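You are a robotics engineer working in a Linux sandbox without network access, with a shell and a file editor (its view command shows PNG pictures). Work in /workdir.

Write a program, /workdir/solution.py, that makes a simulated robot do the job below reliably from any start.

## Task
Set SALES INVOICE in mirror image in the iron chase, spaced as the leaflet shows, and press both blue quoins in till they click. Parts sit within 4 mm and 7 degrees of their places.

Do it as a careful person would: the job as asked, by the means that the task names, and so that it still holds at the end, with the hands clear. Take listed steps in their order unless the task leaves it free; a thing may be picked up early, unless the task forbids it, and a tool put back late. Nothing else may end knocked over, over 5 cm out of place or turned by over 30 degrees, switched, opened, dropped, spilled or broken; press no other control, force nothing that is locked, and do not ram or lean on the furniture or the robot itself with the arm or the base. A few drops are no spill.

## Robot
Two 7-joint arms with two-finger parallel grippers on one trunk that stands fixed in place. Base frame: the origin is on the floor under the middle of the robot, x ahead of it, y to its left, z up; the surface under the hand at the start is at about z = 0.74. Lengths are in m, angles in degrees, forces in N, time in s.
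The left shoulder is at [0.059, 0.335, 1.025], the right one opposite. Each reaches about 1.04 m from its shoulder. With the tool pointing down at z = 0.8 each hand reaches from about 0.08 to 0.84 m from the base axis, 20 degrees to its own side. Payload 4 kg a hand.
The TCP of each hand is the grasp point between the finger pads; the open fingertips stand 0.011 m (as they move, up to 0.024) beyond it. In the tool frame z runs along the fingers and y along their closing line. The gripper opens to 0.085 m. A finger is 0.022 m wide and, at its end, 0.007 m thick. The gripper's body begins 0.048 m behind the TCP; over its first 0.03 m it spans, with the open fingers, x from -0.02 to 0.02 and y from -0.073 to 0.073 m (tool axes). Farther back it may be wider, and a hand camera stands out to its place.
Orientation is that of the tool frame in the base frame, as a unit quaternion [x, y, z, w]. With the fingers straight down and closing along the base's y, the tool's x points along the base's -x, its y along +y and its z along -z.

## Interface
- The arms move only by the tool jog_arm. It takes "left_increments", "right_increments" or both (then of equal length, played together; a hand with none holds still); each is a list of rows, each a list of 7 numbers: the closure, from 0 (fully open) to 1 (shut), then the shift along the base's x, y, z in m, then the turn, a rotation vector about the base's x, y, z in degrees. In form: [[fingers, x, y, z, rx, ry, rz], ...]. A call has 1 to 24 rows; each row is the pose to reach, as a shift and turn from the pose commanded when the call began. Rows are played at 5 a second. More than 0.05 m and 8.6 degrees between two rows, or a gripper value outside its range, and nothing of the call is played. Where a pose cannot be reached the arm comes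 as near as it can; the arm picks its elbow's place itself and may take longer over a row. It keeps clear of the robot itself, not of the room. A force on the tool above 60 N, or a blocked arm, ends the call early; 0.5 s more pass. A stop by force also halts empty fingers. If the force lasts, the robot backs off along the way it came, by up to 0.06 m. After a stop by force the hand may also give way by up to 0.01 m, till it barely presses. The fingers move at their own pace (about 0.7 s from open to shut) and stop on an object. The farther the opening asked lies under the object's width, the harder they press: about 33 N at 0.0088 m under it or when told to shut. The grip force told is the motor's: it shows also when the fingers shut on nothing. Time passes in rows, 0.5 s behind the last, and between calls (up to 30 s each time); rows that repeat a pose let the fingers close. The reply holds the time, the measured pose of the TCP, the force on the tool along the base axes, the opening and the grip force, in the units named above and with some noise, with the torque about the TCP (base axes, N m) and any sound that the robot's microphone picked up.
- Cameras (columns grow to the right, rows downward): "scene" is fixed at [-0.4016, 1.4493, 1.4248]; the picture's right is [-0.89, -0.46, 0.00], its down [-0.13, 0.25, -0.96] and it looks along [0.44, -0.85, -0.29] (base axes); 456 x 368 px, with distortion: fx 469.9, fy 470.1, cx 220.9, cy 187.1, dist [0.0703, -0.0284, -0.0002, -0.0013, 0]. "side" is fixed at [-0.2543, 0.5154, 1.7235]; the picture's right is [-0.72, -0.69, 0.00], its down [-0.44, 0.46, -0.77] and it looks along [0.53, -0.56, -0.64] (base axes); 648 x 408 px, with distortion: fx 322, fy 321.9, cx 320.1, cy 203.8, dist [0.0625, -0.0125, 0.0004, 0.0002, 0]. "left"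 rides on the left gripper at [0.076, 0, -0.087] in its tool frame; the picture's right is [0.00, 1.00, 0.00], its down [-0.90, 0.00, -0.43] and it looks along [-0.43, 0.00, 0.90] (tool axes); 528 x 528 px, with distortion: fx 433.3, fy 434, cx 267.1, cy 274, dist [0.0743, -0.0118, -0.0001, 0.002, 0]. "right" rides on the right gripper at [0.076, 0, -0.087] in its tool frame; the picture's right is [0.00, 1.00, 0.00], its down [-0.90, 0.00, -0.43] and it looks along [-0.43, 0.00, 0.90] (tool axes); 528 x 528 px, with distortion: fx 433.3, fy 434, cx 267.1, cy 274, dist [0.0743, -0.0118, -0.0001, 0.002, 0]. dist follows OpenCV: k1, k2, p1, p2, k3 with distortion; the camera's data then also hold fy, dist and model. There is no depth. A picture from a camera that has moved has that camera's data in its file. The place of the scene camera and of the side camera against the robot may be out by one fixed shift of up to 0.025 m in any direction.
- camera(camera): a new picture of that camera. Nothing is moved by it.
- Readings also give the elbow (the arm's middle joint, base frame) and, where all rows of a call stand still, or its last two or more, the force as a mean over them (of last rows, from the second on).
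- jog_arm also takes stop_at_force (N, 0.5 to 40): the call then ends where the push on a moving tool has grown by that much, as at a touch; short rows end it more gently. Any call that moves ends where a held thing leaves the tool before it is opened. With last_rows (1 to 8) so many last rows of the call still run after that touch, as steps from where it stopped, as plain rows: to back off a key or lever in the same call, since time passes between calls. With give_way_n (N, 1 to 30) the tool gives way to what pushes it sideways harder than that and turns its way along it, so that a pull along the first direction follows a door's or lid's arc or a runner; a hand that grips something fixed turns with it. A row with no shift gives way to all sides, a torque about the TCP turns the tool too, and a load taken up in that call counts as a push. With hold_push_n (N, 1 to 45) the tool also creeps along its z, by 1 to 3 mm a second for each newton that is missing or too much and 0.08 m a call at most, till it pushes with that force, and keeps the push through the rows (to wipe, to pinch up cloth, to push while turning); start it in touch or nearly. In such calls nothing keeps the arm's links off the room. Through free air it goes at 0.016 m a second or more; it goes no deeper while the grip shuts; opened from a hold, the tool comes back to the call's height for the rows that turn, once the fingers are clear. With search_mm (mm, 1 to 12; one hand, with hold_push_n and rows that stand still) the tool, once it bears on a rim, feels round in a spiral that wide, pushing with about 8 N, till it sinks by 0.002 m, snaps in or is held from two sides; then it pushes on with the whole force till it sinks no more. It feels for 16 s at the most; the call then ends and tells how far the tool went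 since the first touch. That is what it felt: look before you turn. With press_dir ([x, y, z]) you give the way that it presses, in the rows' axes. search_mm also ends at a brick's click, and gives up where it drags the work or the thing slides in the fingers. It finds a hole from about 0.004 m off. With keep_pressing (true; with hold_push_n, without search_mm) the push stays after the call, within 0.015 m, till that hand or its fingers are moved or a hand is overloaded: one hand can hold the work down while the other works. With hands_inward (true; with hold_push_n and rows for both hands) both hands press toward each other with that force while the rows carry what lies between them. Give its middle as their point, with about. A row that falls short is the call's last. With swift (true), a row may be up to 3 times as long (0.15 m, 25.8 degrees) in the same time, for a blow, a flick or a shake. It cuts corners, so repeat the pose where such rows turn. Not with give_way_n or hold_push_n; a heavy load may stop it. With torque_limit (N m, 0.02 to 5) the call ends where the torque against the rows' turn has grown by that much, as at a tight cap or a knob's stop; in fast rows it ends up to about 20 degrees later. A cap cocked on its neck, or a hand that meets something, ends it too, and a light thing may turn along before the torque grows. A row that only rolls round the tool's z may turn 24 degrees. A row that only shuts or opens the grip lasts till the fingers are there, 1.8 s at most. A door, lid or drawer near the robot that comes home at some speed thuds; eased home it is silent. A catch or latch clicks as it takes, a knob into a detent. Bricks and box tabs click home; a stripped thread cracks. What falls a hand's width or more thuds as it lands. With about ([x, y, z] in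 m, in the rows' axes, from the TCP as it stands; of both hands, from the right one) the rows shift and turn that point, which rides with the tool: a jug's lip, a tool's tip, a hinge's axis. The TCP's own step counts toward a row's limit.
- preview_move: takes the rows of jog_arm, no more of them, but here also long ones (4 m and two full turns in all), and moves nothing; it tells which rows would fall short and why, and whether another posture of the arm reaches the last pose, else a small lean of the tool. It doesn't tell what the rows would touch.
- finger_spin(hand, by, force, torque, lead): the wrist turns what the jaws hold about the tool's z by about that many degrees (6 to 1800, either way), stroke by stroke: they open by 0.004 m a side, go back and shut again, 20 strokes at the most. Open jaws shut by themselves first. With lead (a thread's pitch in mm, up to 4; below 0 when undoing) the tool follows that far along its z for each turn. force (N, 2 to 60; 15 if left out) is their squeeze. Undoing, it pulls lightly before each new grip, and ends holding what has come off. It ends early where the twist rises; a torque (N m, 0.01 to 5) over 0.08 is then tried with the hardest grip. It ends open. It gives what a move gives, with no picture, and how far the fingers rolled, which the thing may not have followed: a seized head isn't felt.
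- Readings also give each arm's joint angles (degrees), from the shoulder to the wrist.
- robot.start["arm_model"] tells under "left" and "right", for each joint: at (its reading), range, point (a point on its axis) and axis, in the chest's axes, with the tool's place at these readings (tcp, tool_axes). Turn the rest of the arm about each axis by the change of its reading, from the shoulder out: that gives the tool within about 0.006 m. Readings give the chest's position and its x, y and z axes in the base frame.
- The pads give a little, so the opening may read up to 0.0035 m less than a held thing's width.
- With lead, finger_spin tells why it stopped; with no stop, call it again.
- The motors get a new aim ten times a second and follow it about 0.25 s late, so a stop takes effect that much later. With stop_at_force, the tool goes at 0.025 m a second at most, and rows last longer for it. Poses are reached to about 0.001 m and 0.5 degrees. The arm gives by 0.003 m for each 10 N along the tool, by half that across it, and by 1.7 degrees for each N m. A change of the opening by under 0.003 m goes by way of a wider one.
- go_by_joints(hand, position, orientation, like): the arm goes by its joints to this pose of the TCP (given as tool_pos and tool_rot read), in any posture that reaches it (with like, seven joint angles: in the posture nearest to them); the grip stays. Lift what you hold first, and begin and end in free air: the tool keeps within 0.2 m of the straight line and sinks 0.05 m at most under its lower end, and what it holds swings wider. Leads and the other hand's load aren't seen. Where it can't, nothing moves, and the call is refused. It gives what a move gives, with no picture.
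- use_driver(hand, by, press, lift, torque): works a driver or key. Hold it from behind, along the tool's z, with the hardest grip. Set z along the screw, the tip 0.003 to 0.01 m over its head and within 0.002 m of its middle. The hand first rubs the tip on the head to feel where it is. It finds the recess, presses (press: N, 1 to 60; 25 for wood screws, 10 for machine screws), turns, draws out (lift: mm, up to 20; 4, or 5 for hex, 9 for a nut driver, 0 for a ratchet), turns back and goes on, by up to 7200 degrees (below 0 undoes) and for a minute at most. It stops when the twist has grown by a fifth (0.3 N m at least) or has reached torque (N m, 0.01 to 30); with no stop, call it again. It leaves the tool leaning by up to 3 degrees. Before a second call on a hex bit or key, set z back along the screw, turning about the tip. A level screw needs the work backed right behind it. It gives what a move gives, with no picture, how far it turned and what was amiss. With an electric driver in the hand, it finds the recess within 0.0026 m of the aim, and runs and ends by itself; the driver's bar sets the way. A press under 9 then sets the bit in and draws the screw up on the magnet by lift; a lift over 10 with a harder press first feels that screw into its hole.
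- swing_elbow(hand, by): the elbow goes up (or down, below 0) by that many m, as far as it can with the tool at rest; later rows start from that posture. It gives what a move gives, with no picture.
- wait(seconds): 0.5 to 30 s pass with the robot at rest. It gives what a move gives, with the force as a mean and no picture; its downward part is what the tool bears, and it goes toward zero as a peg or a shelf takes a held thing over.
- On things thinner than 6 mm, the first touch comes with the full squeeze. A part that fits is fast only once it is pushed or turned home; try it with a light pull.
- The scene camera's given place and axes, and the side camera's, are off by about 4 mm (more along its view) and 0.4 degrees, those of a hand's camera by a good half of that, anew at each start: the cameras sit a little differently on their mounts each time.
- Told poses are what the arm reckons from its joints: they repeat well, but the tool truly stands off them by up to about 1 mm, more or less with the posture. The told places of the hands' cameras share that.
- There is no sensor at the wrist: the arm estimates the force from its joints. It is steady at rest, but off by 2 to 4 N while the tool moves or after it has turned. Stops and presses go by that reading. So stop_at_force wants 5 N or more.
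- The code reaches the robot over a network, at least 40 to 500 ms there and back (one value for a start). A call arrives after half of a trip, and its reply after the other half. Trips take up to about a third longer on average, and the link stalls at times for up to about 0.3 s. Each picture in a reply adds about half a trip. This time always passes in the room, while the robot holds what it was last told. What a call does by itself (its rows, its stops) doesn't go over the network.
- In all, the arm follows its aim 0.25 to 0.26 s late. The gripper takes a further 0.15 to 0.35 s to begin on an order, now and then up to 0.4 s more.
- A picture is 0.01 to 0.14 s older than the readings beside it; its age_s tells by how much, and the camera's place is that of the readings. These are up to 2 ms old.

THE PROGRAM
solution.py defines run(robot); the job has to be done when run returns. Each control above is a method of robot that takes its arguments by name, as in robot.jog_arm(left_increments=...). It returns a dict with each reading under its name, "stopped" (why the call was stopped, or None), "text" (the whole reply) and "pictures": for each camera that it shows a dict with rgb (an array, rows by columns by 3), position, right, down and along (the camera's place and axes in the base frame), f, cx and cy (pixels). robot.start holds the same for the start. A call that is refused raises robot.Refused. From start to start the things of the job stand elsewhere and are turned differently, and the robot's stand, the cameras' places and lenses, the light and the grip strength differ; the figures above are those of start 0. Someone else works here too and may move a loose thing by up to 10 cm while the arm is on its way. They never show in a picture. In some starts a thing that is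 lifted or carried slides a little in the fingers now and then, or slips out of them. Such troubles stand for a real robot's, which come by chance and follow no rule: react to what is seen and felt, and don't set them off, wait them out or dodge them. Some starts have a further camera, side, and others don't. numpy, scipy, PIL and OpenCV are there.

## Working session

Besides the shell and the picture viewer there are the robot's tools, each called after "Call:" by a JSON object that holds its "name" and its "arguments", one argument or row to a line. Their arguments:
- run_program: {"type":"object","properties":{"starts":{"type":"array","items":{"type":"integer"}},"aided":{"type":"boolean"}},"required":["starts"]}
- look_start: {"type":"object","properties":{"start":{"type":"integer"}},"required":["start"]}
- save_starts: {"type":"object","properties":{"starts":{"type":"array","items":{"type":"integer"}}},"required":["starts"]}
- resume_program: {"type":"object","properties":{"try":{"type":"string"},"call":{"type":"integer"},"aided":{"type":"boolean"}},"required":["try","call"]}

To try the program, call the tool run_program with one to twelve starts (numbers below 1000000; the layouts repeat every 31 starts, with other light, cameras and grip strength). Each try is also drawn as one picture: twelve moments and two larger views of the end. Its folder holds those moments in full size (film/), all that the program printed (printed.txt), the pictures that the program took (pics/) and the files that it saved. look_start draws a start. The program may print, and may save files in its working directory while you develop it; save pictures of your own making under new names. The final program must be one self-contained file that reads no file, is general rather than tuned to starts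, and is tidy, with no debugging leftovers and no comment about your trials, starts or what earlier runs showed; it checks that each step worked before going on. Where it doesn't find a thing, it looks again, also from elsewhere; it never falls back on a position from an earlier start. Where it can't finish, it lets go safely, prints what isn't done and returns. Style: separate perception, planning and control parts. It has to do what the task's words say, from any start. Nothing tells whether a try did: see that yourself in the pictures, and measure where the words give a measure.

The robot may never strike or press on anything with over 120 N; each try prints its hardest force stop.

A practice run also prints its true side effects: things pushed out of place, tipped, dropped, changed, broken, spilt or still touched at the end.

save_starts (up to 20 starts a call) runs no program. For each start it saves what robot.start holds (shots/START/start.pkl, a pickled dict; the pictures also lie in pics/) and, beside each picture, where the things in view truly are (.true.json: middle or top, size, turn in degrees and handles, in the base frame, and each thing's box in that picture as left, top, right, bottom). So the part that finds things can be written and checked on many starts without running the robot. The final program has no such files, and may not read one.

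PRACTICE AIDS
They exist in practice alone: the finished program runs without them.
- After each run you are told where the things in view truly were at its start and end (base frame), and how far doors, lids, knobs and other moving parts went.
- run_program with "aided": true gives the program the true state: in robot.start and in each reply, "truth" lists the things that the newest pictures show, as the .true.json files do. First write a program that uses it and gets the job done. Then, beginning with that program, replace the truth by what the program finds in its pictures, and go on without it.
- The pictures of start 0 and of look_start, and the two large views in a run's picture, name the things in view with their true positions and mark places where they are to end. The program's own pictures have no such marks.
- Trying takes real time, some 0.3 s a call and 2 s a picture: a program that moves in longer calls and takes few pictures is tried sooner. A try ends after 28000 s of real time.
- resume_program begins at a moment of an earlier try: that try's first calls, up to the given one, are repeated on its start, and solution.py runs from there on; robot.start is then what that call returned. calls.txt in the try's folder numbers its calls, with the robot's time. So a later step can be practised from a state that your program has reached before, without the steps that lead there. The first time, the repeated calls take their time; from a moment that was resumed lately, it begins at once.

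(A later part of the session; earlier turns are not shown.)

```bash
cd /workdir && cat src/a_geometry.py src/b_catalogue.py
```

```text
"""Sets the heading SALES INVOICE in the chase as the leaflet shows, and locks it with the two quoins.

Sections: geometry, catalogue (what the things look like and where they belong), perception,
planning, control, and the job itself. Poses are 4 x 4 matrices in the base frame, lengths are in m.
"""
import copy
import itertools
from collections import Counter
from dataclasses import dataclass
from functools import lru_cache

import cv2
import numpy as np
from numpy.linalg import inv, norm
from scipy.spatial.transform import Rotation

# ======================================================================================================
# Geometry
# ======================================================================================================

MM = 0.001
X, Y, Z = np.eye(3)
CUBE = np.array(list(itertools.product((-1.0, 1.0), repeat=3)))
CUBE_EDGES = np.array([(i, j) for i in range(8) for j in range(i) if i ^ j in (1, 2, 4)])


def frame(position=(0, 0, 0), axes=np.eye(3)):
    pose = np.eye(4)
    pose[:3, :3], pose[:3, 3] = axes, position
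    return pose


def turn(axis, degrees):
    return frame(axes=Rotation.from_rotvec(np.radians(degrees) * np.asarray(axis, float)).as_matrix())


def shifted(pose, shift):
    return frame(pose[:3, 3] + shift, pose[:3, :3])


def twisted(pose, twist):
    """The pose moved by a shift and a rotation vector, both in its own axes."""
    return pose @ frame(twist[:3], Rotation.from_rotvec(twist[3:]).as_matrix())


def transform(pose, points):
    return np.asarray(points) @ pose[:3, :3].T + pose[:3, 3]


def unit(vectors):
    return vectors / np.maximum(norm(vectors, axis=-1, keepdims=True), 1e-12)


def distance(a, b):
    return norm(a[:3, 3] - b[:3, 3])


def rotation_between(a, b):
    """Rotation vector, in degrees about the base axes, that takes pose a to pose b."""
    return np.degrees(Rotation.from_matrix(b[:3, :3] @ a[:3, :3].T).as_rotvec())


def angle_between(a, b):
    return np.degrees(np.arccos(np.clip(a @ b, -1, 1)))


def signed_angle(a, b, axis):
    return np.degrees(np.arctan2(np.cross(a, b) @ axis, a @ b))


def wrapped(degrees):
    return (degrees + 180) % 360 - 180


# The six ways in which a box can rest: with its z, y, -y, x, -x or -z up.
RESTING = np.array([turn(X, 0), turn(X, 90), turn(X, -90), turn(Y, -90), turn(Y, 90), turn(X, 180)])


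class Boxes:
    """A set of oriented boxes."""

    def __init__(self, poses=(), halves=()):
        self.poses = np.reshape(poses, (-1, 4, 4))
        self.halves = np.reshape(halves, (-1, 3))

    @classmethod
    def from_mm(cls, *ranges):
        """Boxes along the axes, each given as (x0, x1, y0, y1, z0, z1) in mm."""
        spans = np.reshape(ranges, (-1, 3, 2)) * MM
        return cls([frame(middle) for middle in spans.mean(2)], np.ptp(spans, axis=2) / 2)

    def __len__(self):
        return len(self.poses)

    def __getitem__(self, index):
        return Boxes(self.poses[index], self.halves[index])

    def __add__(self, other):
        return Boxes(np.concatenate([self.poses, other.poses]), np.concatenate([self.halves, other.halves]))

    def at(self, pose):
        return Boxes(pose @ self.poses, self.halves)

    def grown(self, margin):
        return Boxes(self.poses, self.halves + margin)

    def corners(self):
        return (CUBE * self.halves[:, None]) @ self.poses[:, :3, :3].swapaxes(1, 2) + self.poses[:, None, :3, 3]

    def edges(self):
        return self.corners()[:, CUBE_EDGES].reshape(-1, 2, 3)

    def extents(self):
        return np.einsum("nij,nj->ni", abs(self.poses[:, :3, :3]), self.halves)

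    def gap(self, other, enough=0.03):
        """Least separation from the other boxes (below 0 where they overlap), capped at `enough`."""
        apart = self.poses[:, None, :3, 3] - other.poses[None, :, :3, 3]
        i, j = np.nonzero((abs(apart) - self.extents()[:, None] - other.extents()[None]).max(2) < enough)
        if not len(i):
            return enough
        a, b = self.poses[i, :3, :3], other.poses[j, :3, :3]
        rows_a, rows_b = a.swapaxes(1, 2), b.swapaxes(1, 2)
        axes = np.concatenate([rows_a, rows_b, np.cross(rows_a[:, :, None], rows_b[:, None]).reshape(-1, 9, 3)], 1)
        lengths = norm(axes, axis=2)
        gaps = (abs(axes @ apart[i, j, :, None]) - abs(axes @ a) @ self.halves[i, :, None]
                - abs(axes @ b) @ other.halves[j, :, None])[..., 0]
        return min(enough, np.where(lengths > 1e-3, gaps / np.maximum(lengths, 1e-3), -np.inf).max(1).min())

    def hit(self, origin, rays):
        """For each ray from the origin, the multiple of it at which it first meets a box (inf if never)."""
        first = np.full(len(rays), np.inf)
        for pose, half in zip(self.poses, self.halves):
            start, along = ((origin - pose[:3, 3]) @ pose[:3, :3])[:, None], pose[:3, :3].T @ rays.T + 1e-12
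            a, b = (-half[:, None] - start) / along, (half[:, None] - start) / along
            enter, leave = np.minimum(a, b).max(0), np.maximum(a, b).min(0)
            first = np.where((enter < leave) & (leave > 0), np.minimum(first, enter), first)
        return first


def joined(box_sets):
    return sum(box_sets, Boxes())


class Outline:
    """Points along straight edges, the edges' directions and, if known, the colour class that they enclose."""

    def __init__(self, segments, spacing, most=100, colour=None):
        self.colour = colour
        counts = np.clip(np.round(norm(segments[:, 1] - segments[:, 0], axis=1) / spacing), 1, most).astype(int)
        share = np.concatenate([np.arange(1, n + 1) / (n + 1) for n in counts])[:, None]
        start, end = np.repeat(segments, counts, 0).swapaxes(0, 1)
        self.points, self.tangents = start + share * (end - start), unit(end - start)

    def turned(self, axes):
        outline = copy.copy(self)
        outline.points, outline.tangents = self.points @ axes.T, self.tangents @ axes.T
        return outline


# ======================================================================================================
# Catalogue: the gripper, the parts, the chase and the leaflet's layout
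# ======================================================================================================

TABLE_Z = 0.74
UNSEEN, TABLE, SHADE, GREY, WOOD, BRASS, RED, BLUE = range(8)      # colour classes

FULL_OPENING = 0.0853
PAD_HALF_WIDTH = 0.011
TOOL_DOWN = turn(Y, 180)
CAMERA_MOUNT = frame((0.0758, 0, -0.0873)) @ turn(Y, -25.46) @ turn(Z, 90)


def fingertip_reach(opening):
    """How far the fingertips stand beyond the TCP: they swing forward as they close."""
    return np.sqrt(0.0575 ** 2 - (opening / 2 - 0.0055) ** 2) - 0.0330


def finger_boxes(opening):
    """Pad, backing bar, knuckle and links of both fingers, in the tool frame."""
    y, tip = opening / 2 / MM, fingertip_reach(opening) / MM
    return Boxes.from_mm(*[(-x, x, side * y, side * (y + thick), tip - back, tip - front)
                           for x, thick, front, back in ((11, 6.6, 0, 38), (7.5, 13, 6, 40),
                                                         (14, 27, 38, 56), (20, 42, 54, 80))
                           for side in (-1, 1)])


@lru_cache
def hand_boxes(opening):
    """Fingers, gripper body, wrist and cameras, in the tool frame."""
    return finger_boxes(opening) + Boxes.from_mm((-20, 20, -75, 75, -90, -52), (-46, 46, -46, 46, -310, -72),
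                                                 (40, 105, -28, 28, -135, -76), (40, 90, -46, 46, -175, -135),
                                                 (-62, -40, -20, 20, -115, -80))


def open_finger_edges():
    """The edges of the open pads that the hand's camera sees against the table."""
    y, tip = FULL_OPENING / 2 / MM, fingertip_reach(FULL_OPENING) / MM - 0.9
    inner, outer = y - 0.42, y + 7.15
    edges = np.array([((-9.3, inner, tip - 5), (-9.3, inner, tip - 30)), ((-6, inner, tip), (6, inner, tip)),
                      ((11, outer, tip - 3), (11, outer, tip - 12)), ((11, outer, tip - 18), (11, outer, tip - 32))]
                     + 3 * [((10.44, inner + 1, tip - 0.56), (10.44, outer - 1, tip - 0.56))])
    return np.concatenate([edges, edges * (1, -1, 1)]) * MM


# Outlines of the mirrored type faces as x,y in 0.1 mm; a slash begins a counter.
GLYPHS = {
    "A": "-76,149 76,149 116,-149 36,-149 27,-98 -25,-98 -33,-149 -116,-149 / 0,100 17,-50 -17,-50",
    "C": "-13,150 -54,141 -83,121 -96,95 -98,29 -17,29 -13,80 -1,91 11,85 16,70 14,-78 3,-89 -12,-85 -17,-20 "
         "-98,-20 -98,-85 -86,-117 -60,-137 -25,-149 19,-149 51,-141 85,-113 99,-66 99,78 84,114 63,135 27,148",
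    "E": "-77,149 83,149 83,-149 -83,-149 -83,-92 1,-92 1,-22 -74,-22 -74,34 1,34 1,92 -77,92",
    "I": "-51,149 51,149 51,-149 -51,-149",
    "L": "-1,149 78,149 78,-149 -78,-149 -78,-100 -1,-100",
    "N": "-124,149 -25,149 -17,10 23,149 124,149 124,-149 26,-149 23,-10 -22,-149 -124,-149",
    "O": "-27,149 -59,141 -86,121 -102,86 -102,-86 -86,-121 -59,-141 -27,-149 27,-149 59,-141 86,-121 102,-86 "
         "102,86 86,121 59,141 27,149 / 0,92 15,85 20,70 20,-66 15,-81 0,-88 -15,-81 -20,-66 -20,70 -15,85",
    "S": "30,149 -18,149 -45,142 -74,119 -86,90 -88,63 -12,62 -8,88 1,94 17,84 14,65 -77,-10 -92,-41 -93,-80 "
         "-83,-115 -63,-137 -29,-149 18,-149 52,-140 76,-122 90,-92 92,-35 15,-35 12,-84 -8,-89 -16,-80 -16,-57 "
         "-4,-37 72,24 93,62 92,93 81,120 63,137",
    "V": "-108,149 -30,149 0,-55 30,149 108,149 55,-149 -55,-149",
}
KNOB = "54,0 47,27 27,47 0,54 -27,47 -47,27 -54,0 -47,-27 -27,-47 0,-54 27,-47 47,-27"
LETTER_WIDTHS = dict(A=26.8, C=23.1, E=19.9, I=13.1, L=18.4, N=28.3, O=24.0, S=22.1, V=25.6)
TYPE_HEIGHT = 0.0233


class Kind:
    """One sort of part. Its frame lies in its middle: x across it, y along it (to a letter's head), z up."""

    def __init__(self, name, colour, size_mm, shoulder_mm=None, crest_mm=None, glyph=None, flips=()):
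        self.name, self.colour, self.size = name, colour, np.array(size_mm) * MM
        self.symmetries = [np.eye(4)] + [turn(axis, 180) for axis in flips]
        self.plain = len(flips) == 3                               # nothing but its width tells its top from its side
        x, y, z = np.array(size_mm) / 2
        shoulder = shoulder_mm - z if shoulder_mm else z
        self.bounds = Boxes.from_mm((-x, x, -y, y, -z, z))
        self.body = self.shape = Boxes.from_mm((-x, x, -y, y, -z, shoulder))
        if crest_mm:
            across, along = np.array(crest_mm) / 2
            self.shape = self.body + Boxes.from_mm((-across, across, -along, along, shoulder, z))
        self.solid = self.bounds if glyph else self.shape          # `shape` hides things, `solid` is in the way
        self.loops = [np.array([point.split(",") for point in loop.split()], float) * 0.1 * MM
                      for loop in glyph.split("/")] if glyph else []
        faces = [np.column_stack([loop, np.full(len(loop), z * MM)]) for loop in self.loops]
        edges = self.body.edges()
        if colour == BLUE:                                         # a quoin is bevelled toward its foot
            edges[..., :2] -= 2.5 * MM * np.sign(edges[..., :2]) * (edges[..., 2:] < 0)
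        edges = np.concatenate([edges] + [np.stack([face, np.roll(face, 1, 0)], 1) for face in faces])
        self.outline = Outline(edges, 1.5 * MM, 30, colour)
        self.face = np.zeros((256, 256), np.uint8)
        cv2.fillPoly(self.face, [np.round(loop / (0.2 * MM) + 128).astype(np.int32) for loop in self.loops], 1)
        template = cv2.GaussianBlur(np.float32(self.face), (0, 0), 4)[43:214:5, 53:204:5]
        self.template = template / max(norm(template), 1)

    def colours(self, points):
        """The colour class at points of the surface: a type face or a knob is grey."""
        column, row = np.clip(np.round(points[:, :2] / (0.2 * MM) + 128), 0, 255).astype(int).T
        return np.where((self.face[row, column] > 0) & (points[:, 2] > self.size[2] / 2 - MM), GREY, self.colour)

    def surface(self, spacing):
        """Points spread evenly over the surface, and the outward normals there."""
        points, normals = [], []
        for (pose, half), normal in itertools.product(zip(self.shape.poses, self.shape.halves), (X, Y, Z, -X, -Y, -Z)):
            ticks = [[side] if side else np.linspace(-1, 1, 2 * max(1, round(2 * reach / spacing)) + 1)[1::2]
                     for side, reach in zip(normal, half)]
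            points += list(transform(pose, list(itertools.product(*ticks)) * half))
            normals += [normal] * (len(points) - len(normals))
        points, normals = np.array(points), np.array(normals)
        outside = (normals[:, 2] >= 0) | (points[:, 2] < 0)
        points, normals = points[outside], normals[outside]
        raised = np.column_stack([points[:, :2], np.full(len(points), self.size[2] / 2)])
        return np.where(((normals[:, 2] > 0) & (self.colours(raised) != self.colour))[:, None], raised, points), normals


LETTERS = {name: Kind("letter " + name, WOOD, (width, 34, TYPE_HEIGHT / MM), 21.0, glyph=GLYPHS[name],
                      flips=[Z] if name in "IO" else []) for name, width in LETTER_WIDTHS.items()}
SPACER = Kind("lead spacer", GREY, (18.7, 34, 18.7), flips=[X, Y, Z])
STICK = Kind("long spacing stick", WOOD, (16.7, 149, 18.7), flips=[X, Y, Z])
SIDE_STICK = Kind("red side stick", RED, (16.7, 116, 18.7), flips=[X, Y, Z])
RULE = Kind("brass rule", BRASS, (12.7, 149, TYPE_HEIGHT / MM), 18.7, (3, 149), flips=[Z])
LONG_QUOIN = Kind("long quoin", BLUE, (18, 90, 22.5), 20, glyph=KNOB, flips=[Z])
SHORT_QUOIN = Kind("short quoin", BLUE, (18, 60, 22.5), 20, glyph=KNOB, flips=[Z])
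QUOINS = (LONG_QUOIN, SHORT_QUOIN)

# The chase's frame lies on its floor in the red-marked inner corner: x to the right, y to the head.
CHASE_WIDTH, CHASE_DEPTH = 186.4, 135.7
CHASE_WALLS = Boxes.from_mm((-20, 0, -CHASE_DEPTH - 20, 20, 0, 15),
                            (CHASE_WIDTH, CHASE_WIDTH + 20, -CHASE_DEPTH - 20, 20, 0, 15),
                            (0, CHASE_WIDTH, 0, 20, 0, 15), (0, CHASE_WIDTH, -CHASE_DEPTH - 20, -CHASE_DEPTH, 0, 15))
CHASE_LUGS = Boxes.from_mm(*[(x, x + 8, -CHASE_DEPTH, 12 - CHASE_DEPTH, 0, 15) for x in (21.3, 121.3)],
                           *[(CHASE_WIDTH - 12, CHASE_WIDTH, y - 8, y, 0, 15) for y in (-19.6, -89.6)])
CHASE_PLATE = Boxes.from_mm((-46, CHASE_WIDTH + 46, -CHASE_DEPTH - 27, 27, -12, 0))
CHASE_CLAMPS = Boxes.from_mm(*[(x, x + 22, -CHASE_DEPTH / 2 - 12, -CHASE_DEPTH / 2 + 12, 0, 11)
                               for x in (-42, CHASE_WIDTH + 20)])
CHASE_SHAPE = CHASE_WALLS + CHASE_LUGS + CHASE_PLATE + CHASE_CLAMPS
CHASE_OUTLINE = Outline((CHASE_WALLS + CHASE_LUGS + CHASE_PLATE).edges(), 3 * MM)
CHASE_MIDDLE = np.array([CHASE_WIDTH / 2, -CHASE_DEPTH / 2, 0]) * MM
CHASE_FLOOR_Z = TABLE_Z + 0.012

# The leaflet's frame lies in the middle of its foot edge, x away from the robot; it leans back on a wedge.
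LEAFLET_SHAPE = (Boxes.from_mm((0, 300, -212, 212, -6, 2)).at(turn(Y, -61))
                 + Boxes.from_mm((0, 170, -212, 212, 0, 8), (70, 170, -120, 120, 0, 125)))


@dataclass(eq=False)
class Slot:
    """A part's place in the chase's frame, and the way it is slid there (none for a quoin)."""
    kind: Kind
    pose: np.ndarray
    inward: np.ndarray

    def holds(self, pose, within, degrees):
        """Whether a part at this pose in the chase's frame is within this distance and angle of its place."""
        angle = min(norm(rotation_between(self.pose @ symmetry, pose)) for symmetry in self.kind.symmetries)
        self.angle = angle  # DEV
        return distance(self.pose, pose) <= within and angle <= degrees


def leaflet_layout():
    """The places of all parts in the leaflet's order, packed into the marked corner."""
    slots, head = [], 0.0

    def add(kind, x, y, yaw=0):
        inward = np.zeros(3) if kind in QUOINS else Y - X
        slots.append(Slot(kind, frame((x, y, kind.size[2] / 2)) @ turn(Z, yaw), inward))

    def mirrored(word):
        return [LETTERS[name] for name in reversed(word)]

    for line in ([STICK], [SPACER, *mirrored("SALES"), SPACER], [RULE], mirrored("INVOICE"), [STICK]):
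        left, crosswise = 0.0, len(line) == 1
        for kind in line:
            width, depth = kind.size[1::-1] if crosswise else kind.size[:2]
            add(kind, left + width / 2, head - depth / 2, 90 * crosswise)
            left += width
        head -= depth
    add(SIDE_STICK, STICK.size[1] + SIDE_STICK.size[0] / 2, -SIDE_STICK.size[1] / 2)
    lugs = CHASE_LUGS.poses[:, :3, 3]
    add(LONG_QUOIN, lugs[:2, 0].mean(), (9.7 - CHASE_DEPTH) * MM, 90)
    add(SHORT_QUOIN, (CHASE_WIDTH - 9.7) * MM, lugs[2:, 1].mean())
    return slots
```

```bash
cd /workdir && cat src/c_perception.py
```

```text
# ======================================================================================================
# Perception
# ======================================================================================================

def log_chroma(rgb):
    """Log ratios of red and of blue to green: they hardly change with shade."""
    logs = np.log(cv2.GaussianBlur(rgb.astype(np.float32), (0, 0), 1.0) + 4)
    return logs[..., ::2] - logs[..., 1:2]


class Camera:
    """A hand's camera: the tint it gives to grey, and how it truly sits on the tool.

    Both are found from a few pictures of the table with the fingers wide open. `offset` is what the arm's
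    own reckoning is out by; it is learnt from looks at the chase.
    """

    def __init__(self, pictures):
        chroma = np.concatenate([log_chroma(p["rgb"])[::4, ::4].reshape(-1, 2) for p in pictures])
        table = np.median(chroma[chroma.sum(1) < np.percentile(chroma.sum(1), 20) + 0.08], axis=0)
        self.grey, self.mount, self.offset = table + 0.1, CAMERA_MOUNT, np.zeros(3)
        blend = View(dict(pictures[0], rgb=np.mean([p["rgb"] for p in pictures], axis=0)), self, FULL_OPENING)
        fingers, _ = fit_edges([blend], Outline(open_finger_edges(), MM), blend.tool, (5, 5, 5, 0, 0, 0), masked=False)
        self.mount = inv(fingers) @ blend.pose


class View:
    """An undistorted picture of a hand's camera, with a colour class for each pixel."""

    def __init__(self, picture, camera, opening):
        axes = Rotation.from_matrix(np.column_stack([picture[axis] for axis in ("right", "down", "along")]))
        self.tool = frame(picture["position"] + camera.offset, axes.as_matrix()) @ inv(CAMERA_MOUNT)
        self.pose = self.tool @ camera.mount
        self.camera, self.origin = camera, self.pose[:3, 3]
        lens = np.array([[picture["f"], 0, picture["cx"]], [0, picture.get("fy", picture["f"]), picture["cy"]], Z])
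        self.matrix = lens @ inv(self.pose)[:3]
        self.size = picture["rgb"].shape[1::-1]
        maps = cv2.initUndistortRectifyMap(lens, np.array(picture.get("dist", [0] * 5), float), None, lens,
                                           self.size, cv2.CV_32FC1)
        self.rgb = cv2.remap(picture["rgb"].astype(np.float32), *maps, cv2.INTER_LINEAR, None, cv2.BORDER_REPLICATE)
        inside = cv2.remap(np.ones(self.size[::-1], np.uint8), *maps, cv2.INTER_NEAREST) > 0
        self.clear = (inside & ~self.covered(finger_boxes(opening).grown(MM).at(self.tool))).astype(np.uint8)
        self.labels, self.saturation = self._classify(log_chroma(self.rgb) - camera.grey)
        smooth, light = cv2.GaussianBlur(self.rgb, (0, 0), 0.9), cv2.blur(self.rgb, (41, 41)) + 30
        self.gradients = [cv2.Sobel(smooth, -1, *order) / (8 * light) for order in ((1, 0), (0, 1))]

    def move(self, correction):
        self.tool, self.pose = correction @ self.tool, correction @ self.pose
        self.origin, self.matrix = self.pose[:3, 3], self.matrix @ inv(correction)

    def _classify(self, chroma):
        hue, saturation = np.degrees(np.arctan2(-chroma[..., 1], chroma[..., 0])), norm(chroma, axis=2)
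        labels = np.array([BLUE, RED, WOOD, BRASS, TABLE], np.uint8)[np.digitize(hue, (-70, 20, 69, 100))]
        labels[(labels == BRASS) & (saturation < 0.35)] = WOOD
        labels[(labels == BLUE) & (hue < -165)] = TABLE
        labels[saturation < np.where(labels == TABLE, 0.07, 0.16)] = GREY
        green = cv2.blur(self.rgb[..., 1], (3, 3))
        labels[(labels == TABLE) & (green < 0.75 * np.percentile(green, 70))] = SHADE
        return labels * self.clear, saturation

    def project(self, points):
        pixels = points @ self.matrix[:, :3].T + self.matrix[:, 3]
        return np.where(pixels[..., 2:] > 0.01, pixels[..., :2] / np.maximum(pixels[..., 2:], 0.01), -1e4)

    def rays(self, pixels):
        return np.column_stack([pixels, np.ones(len(pixels))]) @ inv(self.matrix[:, :3]).T

    @staticmethod
    def sample(image, pixels):
        pixels = pixels.astype(np.float32)
        smooth = cv2.INTER_NEAREST if image.dtype == np.uint8 else cv2.INTER_LINEAR
        values = cv2.remap(image, pixels.reshape(len(pixels), -1, 2), None, smooth)
        return values.reshape(pixels.shape[:-1] + image.shape[2:])

    def covered(self, boxes):
        """Mask of the pixels that show these boxes."""
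        columns, rows = np.meshgrid(*(np.linspace(1, side - 2, side // 3) for side in self.size))
        hits = np.isfinite(boxes.hit(self.origin, self.rays(np.column_stack([columns.ravel(), rows.ravel()]))))
        return cv2.resize(hits.reshape(rows.shape).astype(np.float32), self.size) > 0.25

    def shows(self, points, blockers, masked=True):
        """Which of the points are in the picture, hidden neither by the blockers nor by the fingers."""
        in_sight = self.sample(self.clear if masked else np.ones_like(self.clear), self.project(points)) > 0
        return in_sight & (blockers.grown(-0.2 * MM).hit(self.origin, points - self.origin) > 1)

    def edge_profiles(self, outline, pose, blockers, offsets, masked):
        """For each visible outline point: the edge strength at these pixel offsets across its edge,
        and the offset that each component of a twist of the pose would give it."""
        seen = self.shows(transform(pose, outline.points), blockers, masked)
        if not seen.any():
            return np.zeros((0, len(offsets))), np.zeros((0, 6))
        points = outline.points[seen]
        pixels = self.project(transform(pose, points))
        along = unit(self.project(transform(pose, points + MM * outline.tangents[seen])) - pixels)
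        across = along[:, ::-1] * (1, -1)
        slopes = np.column_stack([((self.project(transform(twisted(pose, step), points)) - pixels) * across).sum(1)
                                  for step in 1e-4 * np.eye(6)]) / 1e-4
        line = pixels[:, None] + across[:, None] * offsets[:, None]
        change = sum(self.sample(gradient, line + step * along[:, None]) * across[:, None, axis, None].astype("f")
                     for step in (-1.5, 0, 1.5) for axis, gradient in enumerate(self.gradients)) / 3
        strength = np.sqrt(norm(change, axis=2)) * (self.sample(self.clear, line) if masked else 1)
        if outline.colour:
            strength *= 0.4 + 0.6 * self.sample(cv2.dilate(np.uint8(self.labels == outline.colour), disc(7)), line)
        return strength, slopes


def fit_edges(views, outline, pose, leeway, shape=Boxes(), others=Boxes(), masked=True):
    """Move the pose, within the leeway (mm along and degrees about its own axes), till the outline lies on
    edges of the pictures. Returns the pose and the share of the visible outline that has an edge under it."""
    leeway = np.concatenate([np.multiply(leeway[:3], MM), np.radians(leeway[3:])])
    generator, moved, step = np.random.default_rng(0), np.zeros(6), 0.5

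    def profiles_within(pixels):
        offsets = step * np.arange(-int(pixels / step), int(pixels / step) + 1)
        found = [view.edge_profiles(outline, pose, shape.at(pose) + others, offsets, masked) for view in views]
        return tuple(np.concatenate(arrays) for arrays in zip(*found))

    for span, count in ((1.0, 3000), (0.15, 400)):
        slopes = profiles_within(0)[1]
        if len(slopes) < 8:
            return pose, 0.0
        profiles, slopes = profiles_within(min(70, 3 + span * (abs(slopes) @ leeway).max()))
        middle, rows = profiles.shape[1] // 2, np.arange(len(profiles))
        twists = generator.uniform(-span, span, (count, 6)) * leeway
        twists[:count // 4] /= 4
        for _ in range(7):
            part, whole = np.modf(np.clip(twists @ slopes.T / step + middle, 0, 2 * middle - 0.01))
            whole = whole.astype(int)
            scores = ((1 - part) * profiles[rows, whole] + part * profiles[rows, whole + 1]).mean(1)
            scores *= 1 - 0.03 * (((moved + twists) / (leeway + 1e-9)) ** 2).sum(1)
            best = twists[np.argsort(-scores)[:12]]
            base, a, b = best[generator.integers(len(best), size=(3, 150))]
            twists = np.concatenate([best, base + generator.uniform(0, 0.8, (150, 1)) * (a - b)
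                                     + generator.normal(0, 0.02 * span, (150, 6)) * leeway])
        pose, moved = twisted(pose, best[0]), moved + best[0]
    profiles = profiles_within(3)[0]
    on_edge = (profiles[:, 3:-3].max(1) >= 0.97 * profiles.max(1)) & (profiles[:, 6] > 0.14)
    return pose, on_edge.sum() / max(len(on_edge), 1)


@dataclass(eq=False)
class Part:
    kind: Kind
    pose: np.ndarray
    certainty: float = 1.0

    @property
    def shape(self):
        return self.kind.solid.at(self.pose)

    def stands_on(self, level):
        return self.pose[2, 2] > 0.995 and abs(self.pose[2, 3] - self.kind.size[2] / 2 - level) < 2 * MM


def colour_match(view, part, others=Boxes()):
    """Share of the part's top that shows the colours it should; None if too little of it is in sight."""
    points, normals = part.kind.surface(1.5 * MM)
    top = points[(normals[:, 2] > 0) & (abs(points[:, :2]) < 0.43 * part.kind.size[:2]).all(1)]
    colours, top = part.kind.colours(top), transform(part.pose, top)
    seen = view.shows(top, others)
    ends = transform(part.pose, part.kind.size / 2 * [Z + Y, Z - Y] + [2 * MM * Y, -2 * MM * Y])
    if seen.mean() < (0.3 if part.kind.size[1] > 0.1 else 0.6) or not view.shows(ends, Boxes()).any():
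        return None
    return np.mean((view.sample(view.labels, view.project(top)) == colours)[seen])


def measured(view, part, others=Boxes()):
    """An upright part as the view places it; its certainty is low if edges or colours don't bear it out.

    The edges of a plain part have to fit better than those of one whose top has a pattern.
    """
    kind, fits = part.kind, []
    for reach in (4, 9):
        leeway = (reach, reach, 0, 0, 0, min(1.4 * reach, 0.6 / kind.size[1]))
        pose, share = fit_edges([view], kind.outline, part.pose, leeway, kind.shape, others)
        measured.share = share  # DEV
        colours = colour_match(view, Part(kind, pose), others)
        fits.append(Part(kind, pose, min(share + (0.17 if kind.loops else -0.08), colours or 0)))
        if colours is None or fits[-1].certainty > 0.74:
            break
    return max(fits, key=lambda fit: fit.certainty - 10 * distance(fit.pose, part.pose))


def measured_in_hand(view, load):
    """The pose in the tool frame of a held part, which may have slid and turned between the pads."""
    axes, kind = load.pose[:3, :3], load.kind
    middle, share = fit_edges([view], kind.outline.turned(axes), view.tool @ frame(load.pose[:3, 3]),
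                              (9, 1, 5, 0, 12, 0), kind.shape.at(frame(axes=axes)))
    return Part(kind, inv(view.tool) @ middle @ frame(axes=axes), share)


class Evidence:
    """The colours and edges in a view that the known things don't account for, as signs of one kind of part."""

    def __init__(self, view, kind, fixtures, parts):
        self.view, self.kind = view, kind
        expected, self.depth, owner = self._foresee(fixtures, parts)
        labels = np.where(view.labels == SHADE, TABLE, view.labels)
        foreseen = sum((labels == colour) * cv2.dilate(np.uint8(expected == colour), disc(5)) for colour in range(8))
        gains = [np.where(labels == colour, 1 - 0.9 * foreseen, -1.0 * against) * view.clear
                 for colour, against in ((kind.colour, foreseen), (GREY, labels == kind.colour))]
        known_edges = cv2.morphologyEx(np.float32(8 * owner + expected), cv2.MORPH_GRADIENT, disc(5)) > 0
        doubled = ((view.gradients[0] + 1j * view.gradients[1]) ** 2).sum(2)     # the edge's angle, taken twice
        doubled *= np.minimum(abs(doubled) ** 0.25, 0.22) / (0.22 * abs(doubled) + 1e-5)
        telling = np.where(known_edges, 0.3, 1) * cv2.erode(view.clear, disc(5))
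        doubled *= telling
        self.sharp = np.float32(gains + [doubled.real, doubled.imag, telling])

    def _foresee(self, fixtures, parts):
        """For each pixel the colour class, the depth and the number of the known thing that it should show."""
        view = self.view
        rays = view.rays(np.indices(view.size).T.reshape(-1, 2))
        depth = fixtures.hit(view.origin, rays)
        colours, owner = np.where(np.isfinite(depth), GREY, TABLE), np.zeros(len(rays))
        for number, part in enumerate(parts, 1):
            hit = part.shape.hit(view.origin, rays)
            nearer = hit < depth
            points = transform(inv(part.pose), view.origin + hit[nearer, None] * rays[nearer])
            colours[nearer], depth[nearer], owner[nearer] = part.kind.colours(points), hit[nearer], number
        return (image.reshape(view.size[::-1]) for image in (colours, depth, owner))

    def scorer(self, blur):
        """A function that rates poses of the part, forgiving errors of about `blur` pixels."""
        view, kind = self.view, self.kind
        maps = np.array([cv2.GaussianBlur(image, (0, 0), blur) for image in self.sharp])
        maps[:, [0, -1]] = maps[:, :, [0, -1]] = 0
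        points, normals = kind.surface(np.cbrt(kind.size.prod()) * (0.05 + 0.03 * blur))
        inked = np.int8(kind.colours(points) != kind.colour)
        weights = np.where(inked, max(1, 0.08 / (inked.mean() + 1e-9)), 1)           # a small knob tells much
        every = max(1, round(blur * len(kind.outline.points) / 400))
        rim, tangents = kind.outline.points[::every], kind.outline.tangents[::every]
        off_middle = rim - kind.body.poses[0, :3, 3]
        outward = np.sign(off_middle) * (abs(off_middle) > kind.body.halves[0] - 1e-6)

        def locate(poses, local):
            u, v, depth = np.float32(view.matrix @ poses).swapaxes(0, 1) @ np.float32(np.insert(local, 3, 1, 1)).T
            u, v = u / depth, v / depth
            at = tuple(np.clip(pixel + 0.5, 0, side - 1).astype(int) for pixel, side in zip((v, u), view.size[::-1]))
            return u + 1j * v, at, depth < self.depth[at] + 3 * MM

        def score(poses):
            eyes = np.float32(inv(poses) @ (*view.origin, 1))[:, :3]
            _, at, open_to_view = locate(poses, points)
            facing = np.maximum(eyes @ normals.T - (points * normals).sum(1), 0) / norm(eyes, axis=1, keepdims=True)
            area = 4 * np.mean(weights * facing * open_to_view * maps[(inked, *at)], axis=1)
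            pixels, at, open_to_view = locate(poses, rim)
            along = (locate(poses, rim + MM * tangents)[0] - pixels) ** 2
            across = -(maps[2][at] * along.real + maps[3][at] * along.imag) / (abs(along) + 1e-9)
            in_front = sum((eyes[:, None, i] - rim[:, i]) * outward[:, i] > 0 for i in range(3)) > 0
            return area + np.mean(in_front * open_to_view * ((1.4 + 0.7 * blur) * across - 0.6 * maps[4][at]), axis=1)

        return score


def search(views, kind, near, radius, fixtures, parts):
    """Find a part that may lie in any attitude, on the table or on the known things, around a point.

    Many poses are let down onto what is there and rated in all views; the best ones are improved by trial.
    A trial is x, y, yaw, two tilts and the number of the face that is up.
    """
    generator, half = np.random.default_rng(0), round((radius + 0.1) / MM)
    parts = [part for part in parts if norm(part.pose[:2, 3] - near[:2]) < radius + 0.05 + part.kind.size[1]]
    ground = np.insert((np.indices((2 * half, 2 * half)).reshape(2, -1).T - half) * MM, 2, -100, 1)
    drop = (fixtures + joined(part.shape for part in parts)).hit(np.array([*near[:2], TABLE_Z + 100]), ground)
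    heights = TABLE_Z + cv2.erode(100 * (1 - np.minimum(drop, 1)).reshape(2 * half, -1), disc(5))
    evidence = [Evidence(view, kind, fixtures, parts) for view in views]
    hull = Outline(kind.solid.edges(), 0.007).points

    def poses_of(trials):
        """The trials' poses, and how far each would still have to sink on its least supported side."""
        tilts = np.sign(trials[:, 3:5]) * np.maximum(abs(trials[:, 3:5]) - 4, 0)
        turns = Rotation.from_euler("ZYX", np.column_stack([trials[:, 2], tilts]), degrees=True).as_matrix()
        poses = RESTING[trials[:, 5].astype(int)]
        poses[:, :3, :3] = turns @ poses[:, :3, :3]
        x, y, z = np.float32(poses[:, :3, :3].swapaxes(0, 1) @ hull.T)
        cells = np.clip(np.array([x, y]) / MM + trials.T[:2, :, None] + half, 0, 2 * half - 1).astype(int)
        lifts = heights[tuple(cells)] - z
        poses[:, :3, 3] = np.column_stack([near[:2] + trials[:, :2] * MM, lifts.max(1)])
        sides = [np.where(sign * side > -MM, lifts, 0).max(1) for side in (x, y, x + y, x - y) for sign in (1, -1)]
        return poses, lifts.max(1) - np.min(sides, axis=0)

    def scatter(middle, spread, count):
        trials = generator.uniform(-1, 1, (count, 6)) * (spread, spread, 180, 48, 48, 3) + (*middle, 0, 0, 0, 3)
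        trials[:, 3:5] *= generator.random((count, 2)) < 0.3
        return trials

    def climb(trials):
        for blur, kept in ((5, 150), (3, 40), (1.5, 10), (1, 3)):
            scorers = [item.scorer(blur) for item in evidence]

            def rate(batch):
                poses, slack = poses_of(batch.reshape(-1, 6))
                doubt = 0.04 * (abs(poses[:, 2, :3]).max(1) < 0.9999) + np.clip(slack / MM - 1 - blur, 0, 8) / 16
                return (np.mean([score(poses) for score in scorers], axis=0) - doubt).reshape(batch.shape[:-1])

            scores = np.concatenate([rate(batch) for batch in np.array_split(trials, 1 + len(trials) // 3000)])
            trials = trials[np.argsort(-scores)[:kept]]
            for _ in range(5):
                steps = generator.normal(0, blur, (kept, 16, 6)) * (0.5, 0.5, 2, 2.5, 2.5, 0)
                steps *= (generator.random(steps.shape) < 0.6) * np.linspace(0, 1.5, 16)[:, None]
                scores = rate(trials[:, None] + steps)
                trials = trials + steps[np.arange(kept), scores.argmax(1)]
        return trials[scores.max(1).argmax()], scores.max()

    best, score = climb(scatter((0, 0), radius / MM, 6000 + int(2 * (radius / MM) ** 2)))
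    best, score = max((best, score), climb(scatter(best[:2], 6, 6000)), key=lambda result: result[1])
    pose = poses_of(best[None])[0][0]
    return Part(kind, max((pose @ symmetry for symmetry in kind.symmetries), key=lambda pose: pose[2, 2]), score)


def disc(diameter):
    return cv2.getStructuringElement(cv2.MORPH_ELLIPSE, (diameter, diameter))


def stencil(length, width, rim):
    """Template, in cells, that rewards a filled rectangle with an empty rim."""
    inside = np.pad(np.ones((round(width), round(length)), np.float32), rim)
    return inside / inside.sum() - 0.3 * (1 - inside) / (1 - inside).sum()


def best_matches(image, templates, yaws, method=cv2.TM_CCORR):
    """For each template its best score in the square image, with its middle (column, row) and its yaw."""
    best, middle = [(-np.inf, None, None)] * len(templates), (len(image) - 1) / 2
    for yaw in yaws:
        back = cv2.getRotationMatrix2D((middle, middle), -float(yaw), 1)
        turned = cv2.warpAffine(image, back, image.shape, flags=cv2.INTER_LINEAR | cv2.WARP_INVERSE_MAP)
        for index, template in enumerate(templates):
            _, score, _, corner = cv2.minMaxLoc(cv2.matchTemplate(turned, template, method))
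            if score > best[index][0]:
                best[index] = score, back @ (*(corner + (np.array(template.shape[::-1]) - 1) / 2), 1), yaw
    return best


class Chart:
    """The table seen from above in cells of 1 mm: the colour class of what stands there, and how inky it is."""
    CORNER, SIZE = np.array([0.16, -0.84]), (1000, 1600)

    def __init__(self):
        self.cover = np.zeros(self.SIZE[::-1], np.uint8)
        self.ink = np.zeros(self.SIZE[::-1], np.float32)

    def _from_above(self, view, image, height):
        cells = np.array([[MM, 0, self.CORNER[0]], [0, MM, self.CORNER[1]], [0, 0, TABLE_Z + height], Z])
        smooth = cv2.INTER_NEAREST if image.dtype == np.uint8 else cv2.INTER_LINEAR
        return cv2.warpPerspective(image, view.matrix @ cells, self.SIZE, flags=smooth | cv2.WARP_INVERSE_MAP)

    def draw(self, views, fixtures):
        """Enter what the views show, each cell from the one that sees it best. Returns the cells seen."""
        best = np.zeros_like(self.ink)
        for view in views:
            columns, rows = np.meshgrid(*map(np.arange, view.size))
            steepness = -unit(view.rays(np.column_stack([columns.ravel(), rows.ravel()])))[:, 2].reshape(rows.shape)
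            labels = view.labels * ((steepness > 0.4) & ~view.covered(fixtures.grown(1.5 * MM)))
            margin = cv2.distanceTransform(np.pad(view.clear, 1), cv2.DIST_L2, 3)[1:-1, 1:-1]
            top, foot = (self._from_above(view, labels, height) for height in (0.018, 0.002))
            worth = self._from_above(view, (steepness * np.minimum(margin, 60)).astype("f"), 0.018)
            better = (worth > best) & (top != UNSEEN)
            ink = np.clip((0.42 - view.saturation) / 0.25, 0, 1) * cv2.erode(np.uint8(labels >= GREY), np.ones((3, 3)))
            self.cover[better] = np.where((foot == TABLE) | (top == SHADE), TABLE, top)[better]
            self.ink[better] = self._from_above(view, ink.astype("f"), TYPE_HEIGHT)[better]
            best[better] = worth[better]
        return best > 0

    def cell(self, point):
        return (point[..., :2] - self.CORNER) / MM

    def pose(self, cell, yaw, height):
        return frame((*(self.CORNER + np.asarray(cell) * MM), TABLE_Z + height)) @ turn(Z, yaw)

    def footprint(self, boxes):
        mask = np.zeros_like(self.cover)
        for corners in boxes.corners():
            cv2.fillConvexPoly(mask, cv2.convexHull(np.round(self.cell(corners)).astype(np.int32)), 1)
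        return mask > 0

    def find_fixture(self, template, allowed, yaws):
        """Score, cell and yaw of the best place for a template, in 4 mm cells, of something big."""
        image = np.float32((self.cover >= GREY) & allowed) - np.float32(self.cover == TABLE)
        image = cv2.resize(np.pad(image, ((0, 0), (0, len(image) - image.shape[1]))), None, fx=0.25, fy=0.25,
                           interpolation=cv2.INTER_AREA)
        score, cell, yaw = best_matches(image, [template], yaws)[0]
        return score, 4 * cell + 1.5, yaw

    def blobs(self, mask):
        """Cells (column, row) of each patch of the mask that is big enough to be a part."""
        solid = cv2.morphologyEx(np.uint8(mask), cv2.MORPH_OPEN, disc(7))
        _, numbers, stats, _ = cv2.connectedComponentsWithStats(solid)
        return [np.argwhere(numbers[y:y + h, x:x + w].T == number) + (x, y)
                for number, (x, y, w, h, area) in enumerate(stats) if number and area > 150]

    def identify(self, cells):
        """The part that explains most of a blob, or None."""
        middle, radius = cv2.minEnclosingCircle(cells)
        half = int(max(radius, 18) + 10)
        corner = np.round(middle).astype(int) - half
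        blob = np.zeros((2 * half, 2 * half), np.uint8)
        blob[tuple((cells - corner).T[::-1])] = self.cover[cells[:, 1], cells[:, 0]]
        bars = (self._match_bar(kind, blob, corner) for kind in (STICK, SIDE_STICK, RULE, *QUOINS))
        return next(filter(None, bars), None) or self._match_letter(blob, corner) or self._match_bar(SPACER, blob, corner)

    def _match_bar(self, kind, blob, corner):
        width, length = kind.size[:2] / MM
        image = np.float32(blob == kind.colour)
        if image.sum() < 0.6 * width * length or len(blob) < length + 12:
            return None
        if kind in QUOINS:                           # its knob and groove are of other colours
            image = cv2.morphologyEx(image, cv2.MORPH_CLOSE, disc(15))
        if kind is SPACER:                           # a type face is grey too, but has wood round it
            image *= 1 - cv2.dilate(np.float32(blob == WOOD), disc(7))
        score, cell, yaw = best_matches(image, [stencil(width, length, 3)], range(0, 180, 3))[0]
        return Part(kind, self.pose(corner + cell, yaw, kind.size[2] / 2)) if score > 0.68 else None

    def _match_letter(self, blob, corner):
        if np.sum(blob == WOOD) < 40 or len(blob) > 140:
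            return None
        ink = cv2.getRectSubPix(self.ink, blob.shape, tuple(corner + (len(blob) - 1) / 2))
        ink *= cv2.dilate(np.uint8(blob > 0), None)
        matches = best_matches(ink, [kind.template for kind in LETTERS.values()], range(0, 360, 5))
        (score, cell, yaw), kind = max(zip(matches, LETTERS.values()), key=lambda match: match[0][0])
        self.debug = [round(m[0] / (norm(ink) + 1e-6), 2) for m in matches]  # DEV
        return Part(kind, self.pose(corner + cell, yaw, TYPE_HEIGHT / 2)) if score > 0.8 * norm(ink) > 5 else None
```

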